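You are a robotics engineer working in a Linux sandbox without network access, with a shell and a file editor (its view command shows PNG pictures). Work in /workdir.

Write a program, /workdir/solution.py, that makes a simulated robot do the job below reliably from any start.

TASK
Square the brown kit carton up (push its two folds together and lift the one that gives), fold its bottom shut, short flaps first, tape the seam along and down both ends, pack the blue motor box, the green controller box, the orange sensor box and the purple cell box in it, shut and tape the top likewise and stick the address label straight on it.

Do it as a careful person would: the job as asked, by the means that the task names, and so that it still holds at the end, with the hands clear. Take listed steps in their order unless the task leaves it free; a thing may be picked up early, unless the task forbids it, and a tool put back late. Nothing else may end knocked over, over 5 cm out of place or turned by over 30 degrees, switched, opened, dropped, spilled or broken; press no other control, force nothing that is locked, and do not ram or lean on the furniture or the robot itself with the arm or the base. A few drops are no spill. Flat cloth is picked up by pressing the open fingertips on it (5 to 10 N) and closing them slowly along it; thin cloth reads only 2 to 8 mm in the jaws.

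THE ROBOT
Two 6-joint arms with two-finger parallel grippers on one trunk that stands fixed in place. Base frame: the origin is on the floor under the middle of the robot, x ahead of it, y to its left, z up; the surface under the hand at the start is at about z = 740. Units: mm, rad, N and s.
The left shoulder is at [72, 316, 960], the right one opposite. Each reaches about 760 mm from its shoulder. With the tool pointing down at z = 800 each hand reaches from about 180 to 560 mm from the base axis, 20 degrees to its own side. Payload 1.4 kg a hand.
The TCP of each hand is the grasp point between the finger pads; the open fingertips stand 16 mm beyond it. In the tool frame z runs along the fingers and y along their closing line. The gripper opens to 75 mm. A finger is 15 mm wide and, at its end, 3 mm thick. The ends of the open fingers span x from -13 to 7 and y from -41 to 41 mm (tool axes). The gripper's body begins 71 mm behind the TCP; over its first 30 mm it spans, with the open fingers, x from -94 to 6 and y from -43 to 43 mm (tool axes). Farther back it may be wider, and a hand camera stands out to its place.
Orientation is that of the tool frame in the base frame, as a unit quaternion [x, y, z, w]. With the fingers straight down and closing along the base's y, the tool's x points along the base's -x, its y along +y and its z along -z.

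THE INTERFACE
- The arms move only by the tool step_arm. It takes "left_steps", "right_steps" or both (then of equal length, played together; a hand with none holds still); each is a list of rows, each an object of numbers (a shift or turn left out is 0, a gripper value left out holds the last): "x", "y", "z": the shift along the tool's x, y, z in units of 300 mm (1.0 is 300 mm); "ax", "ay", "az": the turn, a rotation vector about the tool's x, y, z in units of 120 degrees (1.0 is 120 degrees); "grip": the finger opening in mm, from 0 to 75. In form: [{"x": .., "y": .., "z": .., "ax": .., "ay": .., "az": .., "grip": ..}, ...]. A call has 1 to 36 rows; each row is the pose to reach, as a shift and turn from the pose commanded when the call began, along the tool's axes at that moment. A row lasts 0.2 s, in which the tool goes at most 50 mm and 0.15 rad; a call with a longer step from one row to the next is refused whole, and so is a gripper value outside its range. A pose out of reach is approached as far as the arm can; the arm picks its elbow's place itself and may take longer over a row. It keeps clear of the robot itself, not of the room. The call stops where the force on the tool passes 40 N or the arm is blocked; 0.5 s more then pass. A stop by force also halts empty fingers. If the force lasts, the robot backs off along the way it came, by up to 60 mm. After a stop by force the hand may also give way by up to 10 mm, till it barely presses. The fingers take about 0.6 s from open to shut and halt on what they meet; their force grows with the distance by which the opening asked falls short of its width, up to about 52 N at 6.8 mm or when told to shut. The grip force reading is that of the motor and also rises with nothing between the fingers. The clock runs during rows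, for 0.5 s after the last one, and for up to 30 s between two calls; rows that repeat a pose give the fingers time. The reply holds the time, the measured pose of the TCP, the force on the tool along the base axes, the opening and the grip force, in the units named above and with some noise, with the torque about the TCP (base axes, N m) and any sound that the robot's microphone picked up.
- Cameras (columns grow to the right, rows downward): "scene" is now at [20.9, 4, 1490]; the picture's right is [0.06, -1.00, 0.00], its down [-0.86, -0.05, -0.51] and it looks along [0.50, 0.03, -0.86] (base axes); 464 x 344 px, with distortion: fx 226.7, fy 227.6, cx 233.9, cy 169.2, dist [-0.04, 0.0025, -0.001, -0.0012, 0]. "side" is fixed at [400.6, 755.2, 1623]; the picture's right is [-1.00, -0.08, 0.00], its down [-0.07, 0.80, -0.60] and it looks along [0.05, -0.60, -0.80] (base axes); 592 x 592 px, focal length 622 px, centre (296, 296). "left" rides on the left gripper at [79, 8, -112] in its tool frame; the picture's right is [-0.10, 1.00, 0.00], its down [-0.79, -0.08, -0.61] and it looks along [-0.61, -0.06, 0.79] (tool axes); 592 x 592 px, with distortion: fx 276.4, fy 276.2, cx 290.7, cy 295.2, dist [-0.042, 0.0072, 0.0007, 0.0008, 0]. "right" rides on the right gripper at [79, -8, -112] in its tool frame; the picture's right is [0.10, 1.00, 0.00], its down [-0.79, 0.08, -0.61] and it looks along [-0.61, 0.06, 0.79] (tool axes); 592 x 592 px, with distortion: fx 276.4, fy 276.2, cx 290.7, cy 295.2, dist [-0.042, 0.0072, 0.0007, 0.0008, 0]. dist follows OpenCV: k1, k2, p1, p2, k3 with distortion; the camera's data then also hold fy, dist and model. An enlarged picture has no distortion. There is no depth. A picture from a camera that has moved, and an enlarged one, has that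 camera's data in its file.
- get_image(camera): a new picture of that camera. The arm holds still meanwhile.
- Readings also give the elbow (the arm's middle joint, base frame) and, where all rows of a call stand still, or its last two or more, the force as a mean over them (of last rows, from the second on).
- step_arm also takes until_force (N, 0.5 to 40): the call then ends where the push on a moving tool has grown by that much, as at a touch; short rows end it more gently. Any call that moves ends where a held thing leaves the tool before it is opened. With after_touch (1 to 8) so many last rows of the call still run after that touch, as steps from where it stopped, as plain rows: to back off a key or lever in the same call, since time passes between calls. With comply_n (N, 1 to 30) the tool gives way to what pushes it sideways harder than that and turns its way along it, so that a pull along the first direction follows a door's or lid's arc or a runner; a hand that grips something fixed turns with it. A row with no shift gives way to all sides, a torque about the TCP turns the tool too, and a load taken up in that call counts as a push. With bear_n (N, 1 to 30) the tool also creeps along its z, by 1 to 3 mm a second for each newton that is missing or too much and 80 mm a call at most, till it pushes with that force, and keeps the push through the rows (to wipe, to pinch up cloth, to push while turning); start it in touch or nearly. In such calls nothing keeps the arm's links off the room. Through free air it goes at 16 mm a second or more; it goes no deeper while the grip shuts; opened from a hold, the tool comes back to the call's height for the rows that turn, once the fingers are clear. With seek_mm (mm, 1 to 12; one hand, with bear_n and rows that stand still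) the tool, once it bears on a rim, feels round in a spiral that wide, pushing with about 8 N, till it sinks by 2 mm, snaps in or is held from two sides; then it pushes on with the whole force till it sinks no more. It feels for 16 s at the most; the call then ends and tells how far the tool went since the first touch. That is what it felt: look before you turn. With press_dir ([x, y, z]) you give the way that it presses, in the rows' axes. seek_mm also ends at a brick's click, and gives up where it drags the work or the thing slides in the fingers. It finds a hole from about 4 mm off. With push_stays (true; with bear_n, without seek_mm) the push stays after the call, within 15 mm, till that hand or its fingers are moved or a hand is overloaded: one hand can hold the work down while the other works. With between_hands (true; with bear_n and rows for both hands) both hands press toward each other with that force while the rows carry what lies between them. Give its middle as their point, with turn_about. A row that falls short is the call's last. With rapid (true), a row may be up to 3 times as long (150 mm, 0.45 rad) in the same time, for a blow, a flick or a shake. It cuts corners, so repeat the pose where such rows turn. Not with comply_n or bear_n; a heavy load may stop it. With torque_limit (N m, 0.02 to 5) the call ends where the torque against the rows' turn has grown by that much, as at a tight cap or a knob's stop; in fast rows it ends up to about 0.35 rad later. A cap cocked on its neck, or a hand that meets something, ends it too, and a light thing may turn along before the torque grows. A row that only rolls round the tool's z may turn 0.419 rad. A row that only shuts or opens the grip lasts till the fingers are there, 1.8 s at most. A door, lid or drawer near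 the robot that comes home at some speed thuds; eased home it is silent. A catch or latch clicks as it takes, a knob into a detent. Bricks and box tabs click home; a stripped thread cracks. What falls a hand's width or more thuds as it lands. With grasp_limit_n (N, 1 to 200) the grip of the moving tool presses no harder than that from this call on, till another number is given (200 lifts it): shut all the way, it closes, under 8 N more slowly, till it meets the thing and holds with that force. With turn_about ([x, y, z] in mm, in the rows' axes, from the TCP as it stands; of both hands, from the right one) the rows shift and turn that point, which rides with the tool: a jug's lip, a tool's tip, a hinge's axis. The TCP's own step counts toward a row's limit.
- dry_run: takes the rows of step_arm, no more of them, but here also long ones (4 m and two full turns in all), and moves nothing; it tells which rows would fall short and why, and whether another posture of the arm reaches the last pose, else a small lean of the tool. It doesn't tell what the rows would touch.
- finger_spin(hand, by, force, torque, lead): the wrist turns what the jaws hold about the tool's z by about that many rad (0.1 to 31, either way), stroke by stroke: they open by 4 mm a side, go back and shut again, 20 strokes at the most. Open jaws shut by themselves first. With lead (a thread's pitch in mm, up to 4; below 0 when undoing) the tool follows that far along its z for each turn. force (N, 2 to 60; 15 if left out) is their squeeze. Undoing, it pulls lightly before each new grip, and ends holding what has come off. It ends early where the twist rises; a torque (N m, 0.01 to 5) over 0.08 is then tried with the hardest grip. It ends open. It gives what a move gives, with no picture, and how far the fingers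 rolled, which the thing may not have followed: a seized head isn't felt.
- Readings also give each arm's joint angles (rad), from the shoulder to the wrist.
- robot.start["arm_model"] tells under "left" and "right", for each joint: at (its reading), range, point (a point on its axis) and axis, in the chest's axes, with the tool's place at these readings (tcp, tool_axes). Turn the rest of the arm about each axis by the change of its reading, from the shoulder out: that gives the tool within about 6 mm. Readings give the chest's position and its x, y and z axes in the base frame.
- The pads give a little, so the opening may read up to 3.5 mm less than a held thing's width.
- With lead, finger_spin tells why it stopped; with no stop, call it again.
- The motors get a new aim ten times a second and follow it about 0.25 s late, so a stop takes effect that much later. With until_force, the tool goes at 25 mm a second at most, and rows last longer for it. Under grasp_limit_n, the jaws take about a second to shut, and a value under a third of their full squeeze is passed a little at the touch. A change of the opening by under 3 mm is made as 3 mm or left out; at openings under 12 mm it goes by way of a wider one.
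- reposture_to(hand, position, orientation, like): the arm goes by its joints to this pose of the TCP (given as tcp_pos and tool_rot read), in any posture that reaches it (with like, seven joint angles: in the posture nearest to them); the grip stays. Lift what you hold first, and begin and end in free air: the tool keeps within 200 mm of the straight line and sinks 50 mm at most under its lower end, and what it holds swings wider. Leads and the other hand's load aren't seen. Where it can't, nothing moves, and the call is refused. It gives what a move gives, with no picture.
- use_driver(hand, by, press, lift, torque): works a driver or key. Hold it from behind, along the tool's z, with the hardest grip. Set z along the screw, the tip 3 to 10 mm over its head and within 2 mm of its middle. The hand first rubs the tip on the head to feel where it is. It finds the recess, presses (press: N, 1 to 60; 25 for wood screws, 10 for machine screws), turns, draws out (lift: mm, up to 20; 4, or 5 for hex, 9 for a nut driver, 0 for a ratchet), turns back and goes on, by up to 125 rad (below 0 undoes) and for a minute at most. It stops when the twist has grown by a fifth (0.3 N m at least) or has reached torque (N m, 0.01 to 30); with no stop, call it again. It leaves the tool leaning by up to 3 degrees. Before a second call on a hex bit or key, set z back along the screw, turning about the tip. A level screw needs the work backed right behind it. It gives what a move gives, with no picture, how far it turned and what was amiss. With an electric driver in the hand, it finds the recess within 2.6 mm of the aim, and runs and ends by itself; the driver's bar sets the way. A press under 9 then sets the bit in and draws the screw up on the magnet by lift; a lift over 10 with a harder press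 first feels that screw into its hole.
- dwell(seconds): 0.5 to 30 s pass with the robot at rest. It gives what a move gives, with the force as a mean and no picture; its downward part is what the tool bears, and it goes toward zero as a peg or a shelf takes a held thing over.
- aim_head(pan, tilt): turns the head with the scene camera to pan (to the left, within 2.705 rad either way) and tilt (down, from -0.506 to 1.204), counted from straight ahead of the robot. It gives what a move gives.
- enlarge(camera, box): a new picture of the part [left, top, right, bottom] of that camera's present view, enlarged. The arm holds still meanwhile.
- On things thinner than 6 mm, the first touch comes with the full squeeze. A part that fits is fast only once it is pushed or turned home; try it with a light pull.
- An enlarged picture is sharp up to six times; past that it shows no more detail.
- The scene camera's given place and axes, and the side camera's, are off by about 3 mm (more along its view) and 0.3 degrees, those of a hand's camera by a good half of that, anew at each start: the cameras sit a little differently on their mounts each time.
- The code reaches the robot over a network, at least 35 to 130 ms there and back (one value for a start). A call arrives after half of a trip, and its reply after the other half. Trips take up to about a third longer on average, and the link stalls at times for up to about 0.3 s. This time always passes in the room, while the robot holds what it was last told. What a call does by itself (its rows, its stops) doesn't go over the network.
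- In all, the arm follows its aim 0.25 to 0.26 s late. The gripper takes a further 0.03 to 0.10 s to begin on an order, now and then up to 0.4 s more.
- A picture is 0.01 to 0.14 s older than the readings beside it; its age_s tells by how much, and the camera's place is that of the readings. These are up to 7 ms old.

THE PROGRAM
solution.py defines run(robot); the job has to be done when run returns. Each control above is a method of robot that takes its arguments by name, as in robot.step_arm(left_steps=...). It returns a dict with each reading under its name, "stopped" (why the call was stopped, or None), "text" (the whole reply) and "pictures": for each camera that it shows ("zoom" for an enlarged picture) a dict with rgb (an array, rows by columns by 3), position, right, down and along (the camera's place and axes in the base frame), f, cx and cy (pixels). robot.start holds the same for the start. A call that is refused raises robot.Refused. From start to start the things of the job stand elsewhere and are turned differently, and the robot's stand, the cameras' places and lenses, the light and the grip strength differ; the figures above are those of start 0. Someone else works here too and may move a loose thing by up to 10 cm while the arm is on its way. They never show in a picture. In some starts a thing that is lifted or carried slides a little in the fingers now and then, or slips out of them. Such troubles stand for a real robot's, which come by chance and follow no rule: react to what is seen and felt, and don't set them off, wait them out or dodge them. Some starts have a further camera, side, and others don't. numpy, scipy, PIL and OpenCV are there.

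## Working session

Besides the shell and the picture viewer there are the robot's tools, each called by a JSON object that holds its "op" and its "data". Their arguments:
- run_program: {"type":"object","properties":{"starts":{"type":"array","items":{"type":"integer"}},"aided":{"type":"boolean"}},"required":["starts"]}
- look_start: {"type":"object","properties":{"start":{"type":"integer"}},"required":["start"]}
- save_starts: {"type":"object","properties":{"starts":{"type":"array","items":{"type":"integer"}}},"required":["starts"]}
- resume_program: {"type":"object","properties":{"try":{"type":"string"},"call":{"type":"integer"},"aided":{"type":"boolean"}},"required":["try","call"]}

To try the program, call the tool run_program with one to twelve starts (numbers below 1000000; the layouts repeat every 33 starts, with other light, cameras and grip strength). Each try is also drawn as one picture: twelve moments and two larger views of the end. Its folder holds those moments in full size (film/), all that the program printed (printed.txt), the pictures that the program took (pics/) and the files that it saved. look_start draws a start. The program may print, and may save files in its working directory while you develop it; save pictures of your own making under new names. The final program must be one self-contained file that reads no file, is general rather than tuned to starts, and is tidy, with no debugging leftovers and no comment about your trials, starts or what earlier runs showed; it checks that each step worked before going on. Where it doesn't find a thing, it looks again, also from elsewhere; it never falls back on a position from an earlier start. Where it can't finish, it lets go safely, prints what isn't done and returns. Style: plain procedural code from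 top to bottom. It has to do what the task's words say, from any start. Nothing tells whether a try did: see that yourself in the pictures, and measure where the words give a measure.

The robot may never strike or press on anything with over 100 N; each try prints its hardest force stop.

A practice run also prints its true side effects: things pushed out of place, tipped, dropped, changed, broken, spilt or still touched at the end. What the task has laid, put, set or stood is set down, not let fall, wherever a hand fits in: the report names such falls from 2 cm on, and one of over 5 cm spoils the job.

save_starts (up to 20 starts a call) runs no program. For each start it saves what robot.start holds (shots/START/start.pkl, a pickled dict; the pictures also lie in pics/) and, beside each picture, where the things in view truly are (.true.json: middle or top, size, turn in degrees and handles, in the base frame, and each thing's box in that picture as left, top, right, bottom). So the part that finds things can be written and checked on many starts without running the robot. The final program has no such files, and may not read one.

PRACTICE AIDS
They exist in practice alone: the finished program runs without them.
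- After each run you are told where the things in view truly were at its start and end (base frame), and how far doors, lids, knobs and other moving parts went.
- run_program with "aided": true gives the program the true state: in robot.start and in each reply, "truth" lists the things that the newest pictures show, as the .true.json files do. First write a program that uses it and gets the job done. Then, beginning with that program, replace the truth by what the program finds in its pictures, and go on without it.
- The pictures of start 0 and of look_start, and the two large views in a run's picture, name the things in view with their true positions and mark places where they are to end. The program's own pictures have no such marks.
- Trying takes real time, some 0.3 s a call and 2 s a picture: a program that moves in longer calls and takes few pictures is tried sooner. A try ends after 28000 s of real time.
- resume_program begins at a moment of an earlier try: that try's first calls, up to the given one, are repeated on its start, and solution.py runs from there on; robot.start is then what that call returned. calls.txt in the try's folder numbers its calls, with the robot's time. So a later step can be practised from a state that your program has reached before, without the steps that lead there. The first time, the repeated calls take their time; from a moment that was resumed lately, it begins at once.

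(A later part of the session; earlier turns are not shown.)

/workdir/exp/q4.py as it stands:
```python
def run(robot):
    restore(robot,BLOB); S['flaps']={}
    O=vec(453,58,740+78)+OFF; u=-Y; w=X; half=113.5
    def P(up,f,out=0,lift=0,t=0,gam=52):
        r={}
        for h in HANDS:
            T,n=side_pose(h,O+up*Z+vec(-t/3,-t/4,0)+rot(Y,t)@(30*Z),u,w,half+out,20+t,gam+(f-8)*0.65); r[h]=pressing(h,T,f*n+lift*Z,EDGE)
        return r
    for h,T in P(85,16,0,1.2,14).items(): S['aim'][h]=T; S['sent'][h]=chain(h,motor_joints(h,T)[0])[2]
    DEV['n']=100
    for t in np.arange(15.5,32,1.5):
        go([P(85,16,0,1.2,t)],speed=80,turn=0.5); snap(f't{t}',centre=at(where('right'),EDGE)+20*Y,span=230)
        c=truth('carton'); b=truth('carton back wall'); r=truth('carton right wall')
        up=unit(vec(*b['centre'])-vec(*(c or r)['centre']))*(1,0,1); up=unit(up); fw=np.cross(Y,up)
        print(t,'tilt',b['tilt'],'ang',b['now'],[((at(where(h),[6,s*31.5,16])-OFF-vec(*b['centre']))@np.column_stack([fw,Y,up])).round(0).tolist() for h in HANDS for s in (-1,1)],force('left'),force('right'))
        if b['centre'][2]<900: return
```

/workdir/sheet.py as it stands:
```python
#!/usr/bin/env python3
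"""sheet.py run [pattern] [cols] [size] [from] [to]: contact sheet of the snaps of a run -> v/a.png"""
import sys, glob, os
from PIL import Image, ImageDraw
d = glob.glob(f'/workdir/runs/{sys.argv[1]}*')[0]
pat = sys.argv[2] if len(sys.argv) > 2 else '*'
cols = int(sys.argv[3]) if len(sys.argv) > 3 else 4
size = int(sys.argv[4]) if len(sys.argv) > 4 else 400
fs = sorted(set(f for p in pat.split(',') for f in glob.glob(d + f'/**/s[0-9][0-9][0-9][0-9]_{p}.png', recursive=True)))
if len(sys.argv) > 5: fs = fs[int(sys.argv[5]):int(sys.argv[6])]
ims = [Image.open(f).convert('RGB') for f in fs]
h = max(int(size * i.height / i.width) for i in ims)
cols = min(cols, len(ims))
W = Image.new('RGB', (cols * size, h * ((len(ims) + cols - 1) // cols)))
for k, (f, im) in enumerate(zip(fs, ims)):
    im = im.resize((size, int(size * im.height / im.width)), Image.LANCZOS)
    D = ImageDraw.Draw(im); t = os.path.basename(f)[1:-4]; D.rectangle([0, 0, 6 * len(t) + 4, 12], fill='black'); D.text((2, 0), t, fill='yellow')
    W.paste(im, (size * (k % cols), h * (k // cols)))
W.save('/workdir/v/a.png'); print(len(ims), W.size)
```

```bash
cd /workdir && cat src/square.py src/turn.py src/dev.py exp/common.py mk.py
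```

```text
# ---------------------------------------------------------------- squaring the carton up

EDGE = vec(6, 0, 16)
HALF = vec(LONG / 2 + CARD, SHORT / 2 + CARD)


def heading(yaw):
    u = rot(Z, yaw) @ X
    return u, np.cross(Z, u)


def together(steps, **options):
    return move({h: [step[h] for step in steps] for h in steps[0]}, **options)


def leaning(u, inward):
    """Fingers down, leaning along u and closing along it, with the camera toward the robot."""
    return tool_axes(math.tan(math.radians(inward)) * u - Z, np.cross(u, Z))


def wall_pose(point, inward, dip, slant):
    """Both fingertips on a wall at a point: slant off the wall's plane, and in it dip below the way ahead."""
    ahead = np.cross(Z, inward) * -np.sign(inward[1])
    d = math.cos(math.radians(dip)) * ahead - math.sin(math.radians(dip)) * Z
    return tip_pose(point, tool_axes(math.cos(math.radians(slant)) * d + math.sin(math.radians(slant)) * inward, inward), EDGE)


def drag_flat(T, goal):
    """Draws the flat carton over the table with two fingertips on it."""
    points = {"left": vec(-70, -30, 8), "right": vec(110, -30, 12)}

    def on(T, h):
        return tip_pose(at(T, points[h]), leaning(T[:3, 0], 10 * SIDE[h]))

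    way = {h: on(goal, h)[:3, 3] - on(T, h)[:3, 3] for h in HANDS}
    travel({h: shifted(on(T, h), 80 * Z) for h in HANDS}, grips={h: 0 for h in HANDS})
    move({h: [shifted(on(T, h), 15 * Z), shifted(on(T, h), -3 * Z), pressing(h, on(T, h), -6 * Z)]
          + [pressing(h, on(blend(T, goal, t), h), -6 * Z + 3 * unit(way[h])) for t in (0.05, 0.5, 1)] for h in HANDS}, speed=100)
    move({h: [where(h), shifted(where(h), 80 * Z)] for h in HANDS})


def lift_fold(T, height):
    """Pushes the two folds together, lifts the right one and takes it over past the square, so that the carton stays up."""
    o, u = T[:3, 3], T[:3, 0]
    L, R = tip_pose(o - 118 * u, leaning(u, 35)), tip_pose(o + 268 * u + height * Z, leaning(u, -35))
    travel({"left": shifted(L, 90 * Z), "right": shifted(R, 90 * Z)}, grips={h: 0 for h in HANDS})
    move({"left": [shifted(L, 15 * Z), shifted(L, -5 * Z)], "right": [shifted(R, 15 * Z), R]}, speed=90)
    settle({"right": R}, 0.8)
    lag = (S["aim"]["right"][:3, 3] - R[:3, 3]) * Z
    L = tip_pose(at(where("left"), TIP), L[:3, :3])
    move({"left": pressing("left", L, -20 * Z), "right": pressing("right", shifted(R, lag - 14 * u), -3 * u)}, speed=70)
    fold, stop = at(where("right"), TIP), at(L, TIP)
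    show('touch'); print('fold',(fold-o)@T[:3,:3],'stop',(stop-o)@T[:3,:3])

    def arc(angle, push):
        point = fold - SHORT * u + SHORT * (rot(np.cross(u, Z), angle) @ u) - min(5, angle / 2.4) * Z
        return pressing("right", tip_pose(point, R[:3, :3]), push if np.ndim(push) else push * unit(stop - point))

    def both(angle, push):
        return {"left": pressing("left", L, push / 2 * u - (12 + push / 3) * Z), "right": arc(angle, push)}

    for steps in (((0, 30), (4.5, 32)), ((8, 28), (13, 18), (25, 11)), ((45, 7), (70, 6), (92, 5))):
        if together([both(*step) for step in steps], speed=90):
            return
        show(f'arc{steps[-1]}')
        if (at(where("right"), TIP) - at(S["aim"]["right"], TIP)) @ u < steps[-1][1] * 0.9:
            return
    fold = at(where("right"), TIP) + SHORT * (u - Z) + 2.6 * u + 5 * Z
    move({"left": pressing("left", L, 3 * u - 10 * Z), "right": [arc(98, -4.5 * u - 4 * Z), arc(98, -3 * u - 14 * Z)]}, speed=70)
    L = where("left")
    move({"left": [L, shifted(L, 30 * Z - 20 * u), shifted(L, 150 * Z - 150 * u)]}, speed=150)
    move({"right": [arc(angle, -2 * u - 12 * Z) for angle in (110, 122, 133)]}, speed=70)
    show('over',['right'])
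    call("dwell", seconds=6)
    move({"right": [arc(133, 0 * Z)] + [shifted(arc(angle, 0 * Z), 6 * Z) for angle in (120, 105, 90)]}, speed=80)


def hands_up(height=70):
    """Takes both hands off what they touch, up and outward."""
    move({h: [where(h), shifted(where(h), height * Z + 0.3 * height * SIDE[h] * Y)] for h in HANDS}, speed=150)


def push_lying(x, goal_y):
    """Pushes the lying carton sideways by the foot of a wall."""
    u, w = heading(x[2])
    hand = "left" if goal_y < x[1] else "right"
    foot = vec(x[0], x[1], TABLE + 12) - SHORT / 2 * math.cos(math.radians(x[3])) * u

    def beside(middle, u, gap):
        return wall_pose(middle - SIDE[hand] * (HALF[0] + gap) * u, SIDE[hand] * u, 90, 42)

    end = vec(x[0], goal_y, foot[2])
    travel({hand: shifted(beside(foot, u, 45), 170 * Z)}, grips={hand: 70})
    move({hand: [shifted(beside(foot, u, 45), 45 * Z), beside(foot, u, 12), beside(foot, u, -5), beside(end, -Y, -6),
                 beside(end, -Y, 20), shifted(beside(end, -Y, 50), 170 * Z)]}, speed=120)


# ---------------------------------------------------------------- turning the carton over

def quarter_turn(stance, x, goal, above, ahead, squeeze=10.0, opening=55, slant=48):
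    """Takes the carton between the hands by its end walls and turns its near side up."""
    following = list(STANCES)[(list(STANCES).index(stance) + 1) % 4]
    start, end = carton_pose(stance, x)[:3, 3], carton_pose(following, [*goal, -90, 90])[:3, 3]
    start = start + above / math.tan(math.radians(x[3])) * heading(x[2])[0] * (stance == "lying")

    def grip_at(hand, t, dip, aloft=False, gap=0.0, push=0.0):
        u, w = heading(x[2] + (-90 - x[2]) * t)
        middle = start + (end - start) * t
        if aloft:
            middle[2] = TABLE + 162
        point = middle + rot(-u, 90 * t) @ (above * Z + ahead * w) - SIDE[hand] * (HALF[0] + gap) * u
        return pressing(hand, wall_pose(point, SIDE[hand] * u, dip + 90 * t, slant + push / 2), push * SIDE[hand] * u + aloft * Z, EDGE)

    def margin(hand, dip):
        return reach_margin(hand, [grip_at(hand, t, dip, aloft, 0, squeeze) for t in (0, 0.5, 1) for aloft in (False, True)])

    dips = {h: max(range(10, 41, 2), key=lambda dip: margin(h, dip)) for h in HANDS}
    print('dips',dips,[round(margin(h,dips[h]),2) for h in HANDS])

    def both(t, aloft=False, gap=0.0, push=0.0, up=0.0, dip=0.0):
        return {h: shifted(grip_at(h, t, dips[h] + dip, aloft, gap, push), up * Z) for h in HANDS}

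    travel(both(0, gap=55, up=70, dip=10), grips={h: opening for h in HANDS})
    together([both(0, gap=45, up=5), both(0, gap=20)], speed=120)
    settle(both(0, gap=20), 2.5)
    together([both(0), both(0, push=squeeze)], speed=70); show('squeezed')
    together([both(0, True, push=squeeze)], speed=80); show('lifted')
    for ts in np.split(np.linspace(0, 1, 7)[1:], 3):
        together([both(t, True, push=squeeze) for t in ts], speed=120); show('turned'); snap('tu'); tell()
        if np.linalg.norm(at(where("left"), EDGE) - at(where("right"), EDGE)) < 2 * HALF[0] - 22:
            print('LOST'); hands_up(); return
    together([both(1, push=squeeze, up=-3)], speed=60)
    together([both(1), both(1, gap=20, dip=-5), both(1, gap=50, up=80, dip=-25)], speed=100)


# ---------------------------------------------------------------- development only
import pickle, os, json, copy, time
np.set_printoptions(precision=1, suppress=True, linewidth=170)
_call = call
_print = print


def print(*a, **k):
    with open("out.txt", "a") as f:
        _print(*a, **k, file=f)


DEV = {"n": 0, "t0": time.time()}


def call(name, **args):
    r = _call(name, **args)
    DEV["n"] += 1
    DEV["truth"] = r.get("truth", DEV.get("truth"))
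    with open("log.txt", "a") as f:
        a = {k: (len(v) if k.endswith("steps") else v) for k, v in args.items()}
        keep = [l for l in r["text"].split("\n") if not l.startswith(("chest", "head", "left_elbow", "right_elbow"))]
        f.write(f"#{DEV['n']} {name} {a} real {time.time()-DEV['t0']:.1f} stopped={r.get('stopped')} | " + " | ".join(keep) + "\n")
    return r


_move = move


def move(*a, **k):
    out = _move(*a, **k)
    with open("rec.jsonl", "a") as f:
        r = S["reply"]
        f.write(json.dumps({"n": DEV["n"], "t": r["t"], "stop": out, "truth": r.get("truth"), **{h: {"aim": S["aim"][h].tolist(), "T": where(h).tolist(), "F": r[h + "_wrist_force"], "M": r[h + "_torque"], "w": width(h)} for h in HANDS}}) + "\n")
    return out


def mark(name):
    """Saves the program's state so that a try can be resumed here."""
    print(f"== mark {name} call {DEV['n']} t {S['reply']['t']}")
    st = {k: v for k, v in S.items() if k not in ("robot", "reply")}
    st["lens"] = {c: dict({k: v for k, v in p.items() if k not in ("brown", "light")}, rgb=np.zeros(p["rgb"].shape, np.uint8)) for c, p in st.get("lens", {}).items()}
    pickle.dump((DEV["n"], st), open(f"mark_{name}.pkl", "wb"))


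def restore(robot, blob):
    import base64, zlib
    n, st = pickle.loads(zlib.decompress(base64.b64decode(blob)))
    S.update(st)
    S.setdefault("load", {})
    S["robot"] = robot
    S["reply"] = robot.start
    DEV["n"] = n


def show(tag="", hands=HANDS):
    for h in hands:
        T, A = where(h), S["aim"][h]
        print(f"[{DEV['n']}] {tag} {h[0]} tip {at(T,TIP)} off {at(T,TIP)-at(A,TIP)} roff {np.degrees(rotvec(T[:3,:3]@A[:3,:3].T))} F {force(h)} w {width(h)} m {motor_joints(h,A)[1]:.2f}", (S["reply"]["stopped"] or "")[:70])


def snap(name, camera="side", centre=None, span=None):
    """Debug picture: the whole view, or an enlargement round a point (span in mm)."""
    from PIL import Image
    if centre is None:
        r = call("get_image", camera=camera)
        p = r["pictures"][camera]
    else:
        c = S.setdefault("devcams", {}).get(camera)
        if c is None or camera in HANDS:
            c = call("get_image", camera=camera)["pictures"][camera]
            c = S["devcams"][camera] = dict({k: v for k, v in c.items() if k != "rgb"}, shape=c["rgb"].shape)
        d = np.asarray(centre, float) - c["position"]
        z = d @ c["along"]
        u, v, half = c["cx"] + c["f"] * (d @ c["right"]) / z, c["cy"] + c["f"] * (d @ c["down"]) / z, c["f"] * span / z / 2
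        H, W = c["shape"][:2]
        hv = half * H / W
        r = call("enlarge", camera=camera, box=[int(max(0, u - half)), int(max(0, v - hv)), int(min(W, u + half)), int(min(H, v + hv))])
        p = r["pictures"]["zoom"]
    Image.fromarray(np.asarray(p["rgb"], np.uint8)).save(f"s{DEV['n']:04d}_{name}.png")
    return p


def truth(name=None):
    T = {t["name"].replace("brown kit ", ""): t for t in DEV.get("truth") or []}
    return T if name is None else T.get(name)


def tell(tag=""):
    T = truth()
    out = []
    for n, t in T.items():
        if "now" in t:
            if abs(t["now"]) > 0.95: out.append(f"{''.join(w[0] for w in n.split()[1:])}={t['now']:.1f}")
    c = T.get("carton")
    print(f"[{DEV['n']}] {tag} carton", c and (c["centre"], c["yaw"], c["tilt"]), " ".join(sorted(out)))


def note(name, thing):
    pickle.dump((thing, {k: v for k, v in S.items() if k != "robot"}, DEV.get("truth")), open(f"n{DEV['n']:04d}_{name}.pkl", "wb"))


def start_no():
    return int(os.getcwd().split("start")[-1].split("_")[0])


def true_carton():
    """(stance, numbers, flaps) from the truth of the panels in view."""
    from scipy.optimize import least_squares
    T = truth(); obs = {}; flaps = dict(S.get("flaps", {})); ang = None
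    for n, t in T.items():
        w = n.split()
        if n == "carton": obs["front"] = t["centre"]
        elif w[0] == "carton" and w[-1] == "wall": obs[w[1]] = t["centre"]; ang = t["now"] if w[1] != "back" else 180 - t["now"]
        elif w[0] == "carton" and w[-1] == "flap":
            k = (w[1], -1 if w[2] == "bottom" else 1); obs[k] = t["centre"]; flaps[k] = t["now"]
    if len(obs) < 3: return None
    c = np.mean(list(obs.values()), 0); best = None
    for st in STANCES:
        for yaw in (-90, 90):
            def f(x):
                B = tube(st, x, flaps)
                return np.concatenate([B[k][0][:3, 3] - v for k, v in obs.items()] + [[0 if ang is None else 3 * (x[3] - ang)]])
            r = least_squares(f, [c[0], c[1], yaw, ang or 90], max_nfev=12)
            if best is None or r.cost < best[0]: best = (r.cost, st, r.x, yaw)
    return best[1], best[2], flaps, math.sqrt(2 * best[0] / len(obs))


def report(stance, x, share):
    t = true_carton() if DEV.get("truth") else None
    print(f"[{DEV['n']}] SEEN {stance} {x} share {share:.2f}", f"TRUE {t[0]} {t[1]} rms {t[3]:.1f} err {x - t[1]}" if t else "")
def lean(u, w, inward, forward):
    z = math.tan(math.radians(inward))*u + math.tan(math.radians(forward))*w - Z
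    return tool_axes(z, -w)
def frame():
    t=truth('carton'); a=math.radians(t['yaw']); u=vec(math.cos(a),math.sin(a),0)
    return vec(*t['centre'][:2],TABLE),u,np.cross(Z,u)
def ang():
    t=truth('carton right wall') or truth('carton left wall')
    return t['now'] if t else 180-truth('carton back wall')['now']
def tipsnap(name,h,half=50,cy=262):
    from PIL import Image
    r=call('enlarge',camera=h,box=[290-half,cy-half,290+half,cy+half])
    Image.fromarray(np.asarray(r['pictures']['zoom']['rgb'],np.uint8)).save(f"s{DEV['n']:04d}_{name}{h[0]}.png")
def axes():
    T=S['carton']; return T[:3,3],T[:3,0],T[:3,1]
def peek(name,span=520,cam='side'):
    o,u,w=axes(); snap(name,cam,o+40*u+60*Z,span); tell(name)
def state(tag=''):
    call('enlarge',camera='side',box=[100,100,500,500]) if False else None
    tell(tag)
def look_from(hand,eye,target,tiltdeg=25):
    best=None
    for roll in range(0,360,10):
        R=tool_axes(target-eye,rot(Z,roll)@X+0.3*Z*math.sin(math.radians(roll)))@rot(Y,tiltdeg); T=pose(eye-R@vec(79,0,-112),R)
        m=min(motor_joints(hand,T)[1],0.4); low=at(T,[[0,41,16],[0,-41,16],[-94,0,-90]])[:,2].min()
        sc=m+min(low-830,0)*0.01
        if best is None or sc>best[0]: best=(sc,T)
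    return best
def savepic(name,p):
    from PIL import Image
    Image.fromarray(np.asarray(p['rgb'],np.uint8)).save(f"s{DEV['n']:04d}_{name}.png"); pickle.dump(p,open(f"p{DEV['n']:04d}_{name}.pkl",'wb'))
OFF=vec(4.5,4.5,0)
def gun_truth():
    g=truth('red tape gun'); return pose(vec(*g['centre'])+OFF,rot(Z,g['yaw']))@pose([141.5,-50.5,0])
def grasp(b,x=-200,flip=False):
    b=math.radians(b); return pose([x,33.5,-4],tool_axes(vec(math.sin(b),0,-math.cos(b)),X if flip else -X))
def gun_at(p,s,psi):
    a=math.radians(psi); x=-(math.cos(a)*Z+math.sin(a)*s); z=np.cross(Z,s); return pose(p,np.column_stack([x,np.cross(z,x),z]))
def gunlines():
    def box(c,h):
        pts=CORNERS*h+c; return [pts[[i,j]] for i in range(8) for j in range(i) if np.abs(CORNERS[i]-CORNERS[j]).sum()==2]
    def cyl(c,r,h):
        a=np.linspace(0,2*np.pi,40); return [np.column_stack([c[0]+r*np.cos(a),c[1]+r*np.sin(a),np.full(40,z)]) for z in (-h,h)]
    return box(vec(-234.5,33.5,0),vec(64.5,10,16.5))+cyl((0,0),12,25)+cyl((-107,58.5),54.5,25)+[np.array([[-12,26,-25],[-12,26,25.]])]
def overlay(name,p,lines):
    im=cv2.resize(np.ascontiguousarray(p['rgb'],np.uint8),None,fx=1.5,fy=1.5,interpolation=cv2.INTER_CUBIC)
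    for l in lines: cv2.polylines(im,[np.int32((project(p,p['C'],l)*1.5+0.25)*8)],False,(0,255,0),1,cv2.LINE_AA,3)
    cv2.imwrite(f"s{DEV['n']:04d}_{name}.png",im[...,::-1]); pickle.dump(p,open(f"p{DEV['n']:04d}_{name}.pkl",'wb'))
def gunpic(name,G,cam='scene',pts=None):
    p=picture(cam,at(G,CORNERS*(175,85,30)+(-143,50,0)) if pts is None else pts); overlay(name,p,[at(G,l) for l in gunlines()]); return p
def grip(h,g,hold=0,**o): return move({},grips={h:g},hold=hold,**o)
def gun_now(): return where('right')@inv(S['g2'])
def gun_aim(G,F=0*Z): return pressing('right',G@S['g2'],F,inv(S['g2'])[:3,3])
def gshow(tag,o,s):
    G=gun_now(); A=S['aim']['right']@inv(S['g2']); B=np.column_stack([s,np.cross(Z,s),Z])
    psi=lambda G: math.degrees(math.atan2(-G[:3,0]@s,-G[2,0]))
    t=truth('red tape gun')
    print(f"[{DEV['n']}] {tag} roller {(G[:3,3]-o)@B} psi {psi(G):.1f} roll {math.degrees(math.asin(G[2,2])):.1f} aim-at {(A[:3,3]-G[:3,3])@B} F {force('right')@B} w {width('right')}",S['reply']['stopped'] or '',[l for l in S['reply']['text'].split('\n') if 'sound' in l or 'hear' in l])
def views(name,c,span=260,cams=('side','scene')):
    for cam in cams: snap(name+cam[:2],cam,c,span)
EDGE=vec(6,0,16)
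def side_pose(h,O,u,w,half,a,gam=45):
    n=SIDE[h]*u; a=math.radians(a); g=math.radians(gam); d=math.cos(a)*w-math.sin(a)*Z
    return tip_pose(O-half*n,tool_axes(math.cos(g)*d+math.sin(g)*n,n),EDGE),n
def go(seq,**k): return move({h:[p[h] for p in seq] for h in seq[0]},**k)
def slide(O,u,half,O2,u2):
    def P(O,u,out=0,f=0):
        return {h:pressing(h,tip_pose(O-SIDE[h]*(half+out)*u,lean(u,np.cross(Z,u),35*SIDE[h],0)),f*SIDE[h]*u) for h in HANDS}
    travel(P(O+130*Z,u,50),grips={h:0 for h in HANDS})
    go([P(O,u,25),P(O,u,0,3)],speed=120); snap('s1'); tell(); show('s1')
    go([P(O2+3*Z,u2,0,3)],speed=120); snap('s2'); tell(); show('s2')
    go([P(O2,u2,25),P(O2+130*Z,u2,50)],speed=150)
def quarter(O,u,half,O2,u2,top,dz=34,dw=0,f=7,opening=50,gam=35):
    def raw(h,t,a0,lift=True,out=0):
        c=O+(O2-O)*t; uu=unit(u+(u2-u)*t); ww=np.cross(Z,uu)
        if lift: c[2]=top
        return side_pose(h,c+rot(-uu,90*t)@(dz*Z+dw*ww),uu,ww,half+out,a0+90*t,gam)
    def margin(h,a0): return min(motor_joints(h,pressing(h,T,f*n,EDGE))[1] for T,n in [raw(h,t,a0,l) for t in (0,1) for l in (0,1)]+[raw(h,0.5,a0)])
    A0={h:max(range(10,45,2),key=lambda a:margin(h,a)) for h in HANDS}; print(A0,{h:margin(h,A0[h]) for h in HANDS})
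    def P(t,lift=False,out=0,f=0,up=0,da=0):
        r={}
        for h in HANDS:
            T,n=raw(h,t,A0[h]+da,lift,out); r[h]=shifted(pressing(h,T,f*n+0.5*lift*Z,EDGE),up*Z)
        return r
    travel(P(0,out=60,up=50,da=5),grips={h:opening for h in HANDS})
    go([P(0,out=45),P(0,out=15)],speed=120); settle(P(0,out=15)); show('beside')
    go([P(0),P(0,f=f)],speed=70); show('squeezed'); snap('sq'); tell()
    go([P(0,True,f=f)],speed=120); show('lifted'); snap('li'); tell()
    go([P(t,True,f=f) for t in np.linspace(0,1,7)[1:]],speed=120); show('turned'); snap('tu'); tell()
    go([P(1,f=f)],speed=60); show('down')
    go([P(1),P(1,out=20,da=-5),P(1,out=50,up=60,da=-25)],speed=100); snap('fr'); tell(); print(truth('carton'))
def hull_points(opening):
    o=opening/2; pts=[]
    for z,x0,t in ((16,-10,3),(0,-22,6),(-17,-40,12),(-32,-60,20),(-43,-96,27),(-66,-96,27)):
        for x in np.linspace(x0,6,1+math.ceil((6-x0)/18)): pts+=[(x,sg*(o+d),z) for sg in (-1,1) for d in (0,t)]
    pts+=[(x,y,z) for x in (-94,-69,-44,-19,6) for y in (-43,0,43) for z in (-66,-82)]
    pts+=[(-44+29*math.cos(a),29*math.sin(a),z) for a in np.arange(8)*math.pi/4 for z in (-105,-135,-165,-195)]
    pts+=[(x,0,-118) for x in (0,20,40,60)]+[(x,y,z) for x,z in ((62,-118),(79,-100),(96,-118),(79,-135)) for y in (-21,21)]
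    return np.array(pts,float)
def quarter2(O,u,half,O2,u2,top,dz=42,dw=0,f=8,opening=40,gam=45,gam2=45,pics=True,A0=None):
    def raw(h,t,a0,lift=True,out=0):
        c=O+(O2-O)*t; uu=unit(u+(u2-u)*t); ww=np.cross(Z,uu)
        if lift: c[2]=top
        return side_pose(h,c+rot(-uu,90*t)@(dz*Z+dw*ww),uu,ww,half+out,a0+90*t,gam+(gam2-gam)*t)
    def margin(h,a0): return min(motor_joints(h,pressing(h,T,f*n,EDGE))[1] for T,n in [raw(h,t,a0,l) for t in (0,1) for l in (0,1)]+[raw(h,0.5,a0)])
    A0=A0 or {h:max(range(10,45,2),key=lambda a:margin(h,a)) for h in HANDS}; print(A0,{h:round(margin(h,A0[h]),2) for h in HANDS})
    def P(t,lift=False,out=0,f=0,up=0,da=0):
        r={}
        for h in HANDS:
            T,n=raw(h,t,A0[h]+da,lift,out); r[h]=shifted(pressing(h,T,f*n+0.7*lift*Z,EDGE),up*Z)
        return r
    def look(n):
        if pics: snap(n); tell()
    travel(P(0,out=50,up=60,da=8),grips={h:opening for h in HANDS})
    go([P(0,out=35),P(0,out=12)],speed=120); settle(P(0,out=12)); show('beside')
    go([P(0),P(0,f=f)],speed=70); show('squeezed'); look('sq')
    go([P(0,True,f=f)],speed=80); show('lifted'); look('li')
    for ts in (np.split(np.linspace(0,1,7)[1:],3) if pics else [np.linspace(0,1,7)[1:]]):
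        go([P(t,True,f=f) for t in ts],speed=120); show('turned'); look('tu')
    go([P(1,f=f)],speed=60); show('down'); look('do')
    go([P(1),P(1,out=20,da=-5),P(1,out=50,up=60,da=-25)],speed=100); snap('fr'); tell(); print(truth('carton'))
#!/usr/bin/env python3
"""mk.py exp.py [try mark]: builds solution.py from src parts + an experiment; with a mark, embeds the saved state as BLOB."""
import sys, glob, base64, zlib, pickle, os
parts = [p for p in open('/workdir/src/ORDER').read().split()]
txt = ''.join(open('/workdir/src/' + p).read() for p in parts)
txt += open('/workdir/src/dev.py').read() + '\n' + open('/workdir/exp/common.py').read()
if len(sys.argv) > 2:
    d = glob.glob(f'/workdir/runs/{sys.argv[2]}*')[0]
    f = glob.glob(d + f'/**/mark_{sys.argv[3]}.pkl', recursive=True)[0]
    raw = open(f, 'rb').read()
    print('resume', os.path.basename(d), 'call', pickle.loads(raw)[0])
    txt += f'\nBLOB = {base64.b64encode(zlib.compress(raw))!r}\n'
else:
    txt += '\nBLOB = None\n'
txt += '\n' + open(sys.argv[1]).read()
compile(txt, 'solution.py', 'exec')
open('/workdir/solution.py', 'w').write(txt)
```

View /workdir/start0/pics/000_side.png

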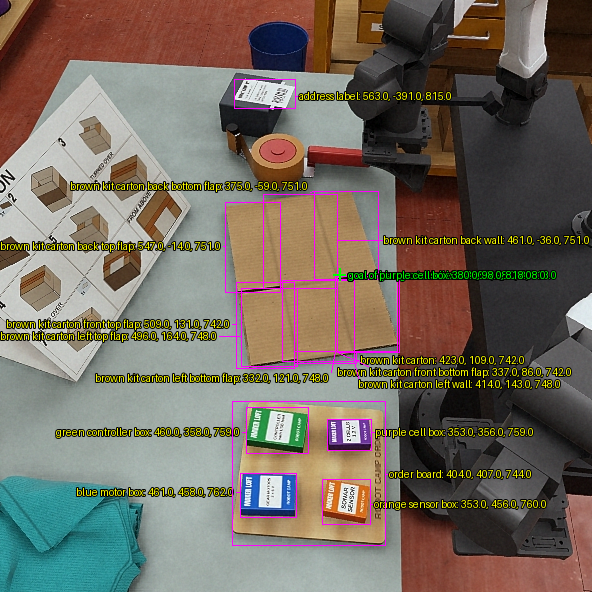

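```bash
cd /workdir && ls runs | tail -50 && ls runs/039* runs/037* && cat runs/039*/out.txt && cat exp/q4.py && cat sheet.py && nproc && free -g
```

```text
003_start0
004_start0
005_start0
006_start12
007_start12
008_start111
008_start12
008_start45
008_start78
009_start12
009_start45
010_start45
011_start45
012_start45
013_start45
014_start34
014_start45
014_start70
015_start34
015_start45
016_start45
017_start45
018_start45
019_start45
020_start45
021_start45
022_start45
023_start45
024_start45
025_start45
026_start45
027_start45
028_start45
029_start45
030_start45
031_start45
032_start45
033_start45
034_start45
035_start45
036_start45
037_start45
038_start34
038_start46
038_start51
038_start53
038_start65
038_start78
039_start45
runs/037_start45:
calls.txt
film
film.png
log.txt
out.txt
pics
printed.txt
rec.jsonl
s0098_t8.png
s0100_t14.png
s0102_t25.png
solution.py

runs/039_start45:
calls.txt
film
film.png
log.txt
pics
printed.txt
rec.jsonl
s0102_t15.5.png
solution.pycat: 'runs/039*/out.txt': No such file or directory
```

```bash
cd /workdir && for f in g2 g3 g4 h1 q3 q4; do echo "--- $f"; cat exp/$f.py; done; for r in 023 024 025 026 027 028 029; do echo "=== $r"; cat runs/${r}_*/out.txt | cut -c1-220 | head -40; done
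```

```text
--- g2
def run(robot):
    restore(robot,BLOB)
    travel(PARK,grips={'right':50})
    G=pose([622,-341.5,769]); gunpic('home',G)
    g1=grasp(0,-190); T=G@g1
    travel({'right':shifted(T,60*Z)}); move({'right':T},speed=100); settle({'right':T}); show('at',['right'])
    grip('right',0); show('shut',['right'])
    g1=inv(G)@where('right')
    centre=at(G,[-141.5,50.5,0])
    G2=pose(centre+vec(-40,60,0),rot(Z,62))@pose([107,-58.5,0])
    move({'right':shifted(G@g1,35*Z)},speed=100); show('lifted',['right']); gunpic('lifted',where('right')@inv(g1)); print(truth('red tape gun'))
    move({'right':[shifted(G2@g1,35*Z)]},speed=150); show('turned',['right'])
    move({'right':[shifted(G2@g1,2*Z)]},speed=60); show('down',['right'])
    G2=on_table(table_numbers(where('right')@inv(g1)))@pose([0,0,29])
    grip('right',50); move({'right':shifted(S['aim']['right'],60*Z)})
    g2=grasp(15,-200,True); T=G2@g2
    print(np.degrees(motor_joints('right',T)[0]))
    travel({'right':shifted(T,60*Z)}); gunpic('rest',G2); print(truth('red tape gun'))
    gunpic('resth',G2,'right')
    mark('rest')
    move({'right':T},speed=100); settle({'right':T}); show('at',['right'])
    grip('right',0); show('shut',['right'])
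    g2=inv(G2)@where('right'); S['g2']=g2; S['G2']=G2
    move({'right':shifted(T,100*Z)},speed=100); show('lifted',['right'])
    s=rot(Z,110)@X
    travel({'right':gun_at(vec(450,-80,940),s,10)@g2},hold=3); show('up',['right'])
    gunpic('up',where('right')@inv(g2)); print(truth('red tape gun')); snap('side')
    mark('held')
--- g3
def run(robot):
    restore(robot,BLOB)
    S['load']['right']=(4.4,at(inv(S['g2']),[-112,42,-3]))
    u=rot(Z,-88)@X; w=np.cross(Z,u); s=-u
    o=vec(453,28,897)
    L=tip_pose(o+170*s,lean(u,w,45,0))
    def G(d,h,psi): return gun_at(o+d*s+h*Z,s,psi)
    travel({'left':shifted(L,30*Z),'right':gun_aim(G(-50,-45,0))},grips={'left':0},hold=2); gshow('near',o,s)
    move({'left':[L,pressing('left',L,-16*Z)]},speed=80); show('hold',['left'])
    move({'right':[gun_aim(G(-15,-45,0)),gun_aim(G(-15,-45,0),4*s)]},speed=60); gshow('wall',o,s); views('wall',o); tell()
    mark('wall')
    move({'right':gun_aim(G(-13,-10,0),4*s+1*Z)},speed=50); gshow('up',o,s); views('up',o); tell()
    move({'right':[gun_aim(G(-9,9,0),3*s-2*Z),gun_aim(G(0,12,0),2*s-5*Z),gun_aim(G(25,12,0),1*s-6*Z)]},speed=50); gshow('over',o,s); views('over',o); tell()
    move({'right':gun_aim(G(80,12,10),1*s-6*Z)},speed=50); gshow('along',o,s); views('along',o+40*s); tell()
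    mark('along')
    move({'right':gun_aim(G(110,50,10),1*s)},speed=50); gshow('lift',o,s); views('lift',o+40*s); tell()
    print(truth().keys())
    mark('end')
--- g4
def run(robot):
    restore(robot,BLOB)
    u=rot(Z,-88)@X; w=np.cross(Z,u); s=-u
    o=vec(453,28,897)
    def G(d,h,psi): return gun_at(o+d*s+h*Z,s,psi)
    L=tip_pose(at(where('left'),TIP),S['aim']['left'][:3,:3]); move({'left':pressing('left',where('left'),-6*Z)})
    for tag,psi,f,psi2 in (('flat',-50,5,-30),('nom',35,5,35)):
        d=40 if psi>-10 else 70
        move({'right':gun_aim(G(d,35,psi))},speed=150)
        move({'right':[gun_aim(G(d,8,psi)),gun_aim(G(d,12,psi),-f*Z)]},speed=90,hold=3); gshow(tag+' press',o,s); views(tag+'p',o+60*s,200,('side','scene'))
        move({'right':[gun_aim(G(d+10,12,psi2),-f*Z),gun_aim(G(d+35,12,psi2),-f*Z+1*s)]},speed=60); gshow(tag+' roll',o,s)
        move({'right':[gun_aim(G(d+35,12,psi2)),gun_aim(G(d+45,35,psi2))]},speed=90); gshow(tag+' lift',o,s); views(tag+'l',o+60*s,200,('side',))
        mark(tag)
--- h1
def run(robot):
    restore(robot,BLOB)
    tg=vec(370,-90,960)
    sc,L=look_from('left',vec(370,230,990),tg,38); print(sc)
    for k,(xd,g) in enumerate(((-X,75),(-Y,0),(-Y,75),(-Y,40))):
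        T=pose(tg-80*Z,tool_axes(-Z,xd))
        travel({'left':L,'right':T},grips={'right':g,'left':75},hold=4)
        p=picture('left',tg+CORNERS*(135,10,135)+(30 if k==0 else 0,0,20)); p['T']=where('right'); p['w']=width('right'); savepic(f'h{k}',p)
--- q3
def run(robot):
    restore(robot,BLOB)
    for h in HANDS: S['sent'][h]=read_pose(h); S['aim'][h]=where(h)
    DEV['n']=103
    move({h:shifted(S['aim'][h],40*SIDE[h]*Y) for h in HANDS})
    O=vec(428,50,740+78)+OFF
    quarter2(O,rot(Z,-92)@X,113.5,vec(430,40,867.5),-Y,900,gam=50,gam2=50,dz=36,opening=50)
    mark('stand')
--- q4
def run(robot):
    restore(robot,BLOB); S['flaps']={}
    O=vec(453,58,740+78)+OFF; u=-Y; w=X; half=113.5
    def P(up,f,out=0,lift=0,t=0,gam=52):
        r={}
        for h in HANDS:
            T,n=side_pose(h,O+up*Z+vec(-t/3,-t/4,0)+rot(Y,t)@(30*Z),u,w,half+out,20+t,gam+(f-8)*0.65); r[h]=pressing(h,T,f*n+lift*Z,EDGE)
        return r
    for h,T in P(85,16,0,1.2,14).items(): S['aim'][h]=T; S['sent'][h]=chain(h,motor_joints(h,T)[0])[2]
    DEV['n']=100
    for t in np.arange(15.5,32,1.5):
        go([P(85,16,0,1.2,t)],speed=80,turn=0.5); snap(f't{t}',centre=at(where('right'),EDGE)+20*Y,span=230)
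        c=truth('carton'); b=truth('carton back wall'); r=truth('carton right wall')
        up=unit(vec(*b['centre'])-vec(*(c or r)['centre']))*(1,0,1); up=unit(up); fw=np.cross(Y,up)
        print(t,'tilt',b['tilt'],'ang',b['now'],[((at(where(h),[6,s*31.5,16])-OFF-vec(*b['centre']))@np.column_stack([fw,Y,up])).round(0).tolist() for h in HANDS for s in (-1,1)],force('left'),force('right'))
        if b['centre'][2]<900: return
=== 023
[88] near roller [-47.6  -3.1 -35.8] psi -0.5 roll -0.7 aim-at [-2.3  3.1 -9.1] F [-0.8  0.2 -4.1] w 21.9  []
[89] hold l tip [449.8 196.4 899.2] off [ 12.8 -30.5  63.5] roff [-11.8  -2.4   2.8] F [ 1.7 -0.4 16. ] w 0.0 m 0.55 
[90] wall roller [-11.5  -1.3 -39.1] psi -1.2 roll -0.7 aim-at [70.8 -5.1 29.1] F [-7.4  2.2 -5.3] w 21.9  []
[93]  carton ([445.0, 144.0, 742.0], -88.0, 0) bw=92.8 ltf=1.2 lw=87.2 rw=87.2
== mark wall call 93 t 111.3
[94] up roller [-11.4  -8.2  -5. ] psi -0.8 roll -1.3 aim-at [77.  -2.9 40.3] F [-5.7  0.3 -6.7] w 21.9  []
[96]  carton ([445.0, 144.0, 742.0], -88.0, 0) bw=91.9 ltf=1.2 lw=88.1 rw=88.1
[97] over roller [31.5  1.4 13.2] psi -1.1 roll 0.1 aim-at [-22.9  32.7 -48.9] F [-4.6  3.7 -1.4] w 21.9  []
[99]  carton ([444.0, 144.0, 742.0], -88.0, 0) bw=93.7 ltf=1.2 lw=86.3 rw=86.3
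[100] along roller [92.8 -0.2 13.8] psi 7.6 roll -0.2 aim-at [ -9.2  22.4 -42.9] F [-7.6  4.1 -1.6] w 21.9  []
[102]  carton ([444.0, 144.0, 742.0], -88.0, 0) bw=93.8 ltf=1.2 lw=86.2 rw=86.2
== mark along call 102 t 119.6
[103] lift roller [127.2   0.2  64.8] psi 4.7 roll -1.9 aim-at [ -3.6   3.4 -17.3] F [-3.9  2.3 -3. ] w 21.9  []
[105]  carton ([444.0, 144.0, 742.0], -88.0, 0) bw=94.0 ltf=1.2 lw=86.0 rw=86.0
dict_keys(['carton', 'blue motor box', 'green controller box', 'orange sensor box', 'purple cell box', 'address label', 'carton back wall', 'red tape gun', 'carton left wall', 'carton back top flap', 'carton back bottom 
== mark end call 105 t 122.6
=== 024
[107] hard press roller [39.5  0.6 11.9] psi -0.6 roll 0.1 aim-at [0. 0. 0.] F [-0.4 -0.3  0.1] w 21.9 stopped in row 12 (right hand): the arm was blocked; the commanded pose is now the measured one []
[109] hard roll roller [-15.3  88.9 -96.7] psi 20.1 roll 17.4 aim-at [11.4 -1.3 -3. ] F [-3.6  1.  -4.1] w 21.9  []
[110] hard lift roller [82.1  0.3 35.8] psi 0.5 roll -0.1 aim-at [ 3.  -0.4 -0.8] F [ 3.4 -3.4 -2.3] w 21.9  []
== mark hard call 111 t 134.9
=== 025
[108] flat press roller [64.  -8.8 16.2] psi -49.3 roll -1.4 aim-at [ -36.5   53.  -105.2] F [-1.6 -1.1  2.7] w 21.9  []
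[111] flat roll roller [108.3   1.6  14. ] psi -30.8 roll 0.1 aim-at [-43.8  42.5 -79.1] F [-1.8  1.1 -0.1] w 21.9  []
[112] flat lift roller [118.6  -3.2  42.8] psi -31.5 roll -0.9 aim-at [-3.6  3.1 -7.7] F [-3.   3.9 -6.3] w 21.9  []
== mark flat call 113 t 134.3
=== 026
=== 027
0.4
=== 028
0.4
=== 029
[84]  carton ([453.0, 82.0, 742.0], -90.0, 0) bw=109.3 ltf=1.2 lw=70.7 rw=70.7
== mark lying call 84 t 103.9
{'left': 20, 'right': 20} {'left': np.float64(0.14356757635020267), 'right': np.float64(0.18608317108246086)}
[88] beside l tip [462.  212.5 846.1] off [-0.9  0.1  1.8] roff [ 0.2 -0.1 -0.1] F [-1.3  1.  -1.2] w 26.0 m 0.16 
[88] beside r tip [471.8 -48.2 876. ] off [13.9 -0.1 44.6] roff [ 4.  -7.4 -1.1] F [-2.1 -3.7  7.4] w 26.5 m 0.13 
[89] squeezed l tip [462.  207.5 845. ] off [17.1 27.9 -4.6] roff [ 2.2 -0.4  6.9] F [-3.1  7.3  2.9] w 26.0 m 0.15 
[89] squeezed r tip [472.9 -38.2 879.1] off [ 28.4 -27.9  20. ] roff [ 1.3 -4.2 -7.7] F [-0.1 -7.5  1.6] w 26.5 m 0.19 
[90]  carton ([462.0, 105.0, 742.0], -82.0, 0) bw=102.3 ltf=1.2 lw=77.7 rw=77.7
[91] lifted l tip [447.6 181.1 926.2] off [ 1.4  1.8 -8. ] roff [0.8 0.7 0.9] F [ 0.4 -0.9 -2.4] w 26.0 m 0.41 
[91] lifted r tip [447.4 -12.7 943. ] off [ 3.  -2.6 -2. ] roff [-0.3 -0.2 -0.9] F [0.6 0.1 1.5] w 26.0 m 0.34 
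[92]  carton ([451.0, 80.0, 742.0], -92.0, 0) bw=92.6 ltf=1.2 lw=87.4 rw=87.4
[93] turned l tip [442.1 146.4 911.7] off [-0.4 -0.2  2.9] roff [-0.1 -0.9  0. ] F [-4.  -0.3 -0.4] w 26.0 m 0.14 
[93] turned r tip [439.  -44.1 911.3] off [-2.   0.7  0.8] roff [-0.4 -0.3 -0. ] F [-5.9 -1.1 -1.2] w 26.0 m 0.18 
[94]  carton ([451.0, 80.0, 742.0], -92.0, 0) bw=92.8 ltf=1.2 lw=87.2 rw=87.2
[95] down l tip [445.5 139.8 905. ] off [ 3.1 -7.5 30.9] roff [-4.2 -1.5  1.1] F [-4.   0.6  7.5] w 25.8 m 0.25 
[95] down r tip [440.9 -41.2 897.8] off [-0.3  4.3 22.1] roff [ 2.1 -0.8 -0.2] F [-0.8 -0.9  3.6] w 25.8 m 0.25 
[97]  carton ([451.0, 80.0, 742.0], -92.0, 0) bw=92.0 ltf=1.2 lw=88.0 rw=88.0
{'name': 'brown kit carton', 'centre': [451.0, 80.0, 742.0], 'size': [220.0, 101.0, 4.0], 'yaw': -92.0, 'tilt': 0, 'foot_top_z': [740.0, 743.0]}
== mark stand call 97 t 121.0cat: 'runs/026_*/out.txt': No such file or directory
```

```bash
cd /workdir && cat runs/037*/out.txt | cut -c1-250; cat runs/037*/printed.txt | tail -20; cat runs/039*/printed.txt | tail; cat runs/039*/log.txt | cut -c1-700; cat sheet.py; nproc; free -g
```

```text
[96] harder l tip [468.9 180.7 933.8] off [34.3 36.9 -5.7] roff [ 3.4 -0.8 11.2] F [-1.9 15.   0.1] w 59.8 m 0.28 
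[96] harder r tip [462.1 -49.5 936.6] off [ 33.1 -34.7 -11.3] roff [-2.   1.4 -9.9] F [ -0.8 -15.2  -0.8] w 59.8 m 0.38 
[97] t8 l tip [466.8 179.6 929.3] off [ 30.2  38.1 -11.7] roff [ 3.9 -0.7 10.1] F [ 2.4 15.3  1. ] w 59.8 m 0.30 
[97] t8 r tip [459.7 -50.5 932.7] off [ 28.4 -34.1 -16. ] roff [-2.4  1.7 -8.8] F [ -1.8 -14.   -0.9] w 59.8 m 0.35 
[98]  carton ([440.0, 62.0, 822.0], -90.0, 8) bw=89.3 ltf=1.2 lw=90.7 rtf=1.0 rw=90.7
[99] t14 l tip [465.5 178.3 929.3] off [ 27.3  38.7 -12.4] roff [ 4.1 -0.9  9.4] F [-0.4 13.8 -4.1] w 59.8 m 0.31 
[99] t14 r tip [460.7 -52.1 931.2] off [ 27.8 -34.4 -17.7] roff [-2.9  1.5 -8.5] F [ -1.9 -14.2  -2. ] w 59.8 m 0.33 
[100]  carton ([429.0, 61.0, 824.0], -90.0, 14) bw=88.9 ltf=1.2 lw=91.1 rtf=1.0 rw=91.1
[101] t25 l tip [443.8 135.4 937.7] off [ 2.5 -1.  -4.2] roff [ 1.8 -1.3  0.9] F [-1.3 -1.3 -0.5] w 59.8 m 0.33 
[101] t25 r tip [438.7 -22.2 942.7] off [ 3.  -2.2 -5.3] roff [-0.5  0.  -0.7] F [ 2.4  1.1 -1.5] w 59.8 m 0.30 
[102]  carton ([431.0, 57.0, 742.0], -91.0, 0) bw=92.6 ltf=1.1 lw=87.4 rw=87.4
Traceback (most recent call last):
  File "solution.py", line 1112, in run
    print(t,'tilt',b['tilt'],'ang',b['now'],[((at(where(h),[6,s*31.5,16])-OFF-vec(*b['centre']))@np.column_stack([fw,Y,up])).round(0).tolist() for h in HANDS for s in (-1,1)],force('left'),force('right'))
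                   ~^^^^^^^^
KeyError: 'tilt'
#101 step_arm {'left_steps': 1, 'right_steps': 1} real 26.8 stopped=None | t: 119.9 | left_tcp_pos: [450.4, 180.0, 936.2] | left_tool_rot: [-0.365, 0.719, -0.591, 0.014] | left_wrist_force: [1.4, 17.2, -3.1] | left_torque: [0.03, -0.1, -0.09] | left_width: 59.8 | left_finger_force: 0.0 | left_joint angles: [-0.124, 0.405, 0.0, 2.236, -0.354, 0.473, 1.358] | right_tcp_pos: [460.0, -64.8, 925.8] | right_tool_rot: [0.385, 0.717, 0.581, -0.033] | right_wrist_force: [-1.5, -14.9, -3.7] | right_torque: [-0.07, -0.03, 0.06] | right_width: 59.8 | right_finger_force: 0.2 | right_joint angles: [0.19, 0.506, 0.0, 2.194, -0.602, 0.698, 1.702] | left joints allow a turn about the tool's z of: [3.491, -0.
#102 enlarge {'camera': 'side', 'box': [255, 189, 397, 330]} real 28.5 stopped=None | 4.17 times; it has an f, cx and cy of its own
#!/usr/bin/env python3
"""sheet.py run [pattern] [cols] [size] [from] [to]: contact sheet of the snaps of a run -> v/a.png"""
import sys, glob, os
from PIL import Image, ImageDraw
d = glob.glob(f'/workdir/runs/{sys.argv[1]}*')[0]
pat = sys.argv[2] if len(sys.argv) > 2 else '*'
cols = int(sys.argv[3]) if len(sys.argv) > 3 else 4
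size = int(sys.argv[4]) if len(sys.argv) > 4 else 400
fs = sorted(set(f for p in pat.split(',') for f in glob.glob(d + f'/**/s[0-9][0-9][0-9][0-9]_{p}.png', recursive=True)))
if len(sys.argv) > 5: fs = fs[int(sys.argv[5]):int(sys.argv[6])]
ims = [Image.open(f).convert('RGB') for f in fs]
h = max(int(size * i.height / i.width) for i in ims)
cols = min(cols, len(ims))
W = Image.new('RGB', (cols * size, h * ((len(ims) + cols - 1) // cols)))
for k, (f, im) in enumerate(zip(fs, ims)):
    im = im.resize((size, int(size * im.height / im.width)), Image.LANCZOS)
    D = ImageDraw.Draw(im); t = os.path.basename(f)[1:-4]; D.rectangle([0, 0, 6 * len(t) + 4, 12], fill='black'); D.text((2, 0), t, fill='yellow')
    W.paste(im, (size * (k % cols), h * (k // cols)))
W.save('/workdir/v/a.png'); print(len(ims), W.size)
2
               total        used        free      shared  buff/cache   available
Mem:               3           0           3           0           0           3
Swap:              0           0           0
```

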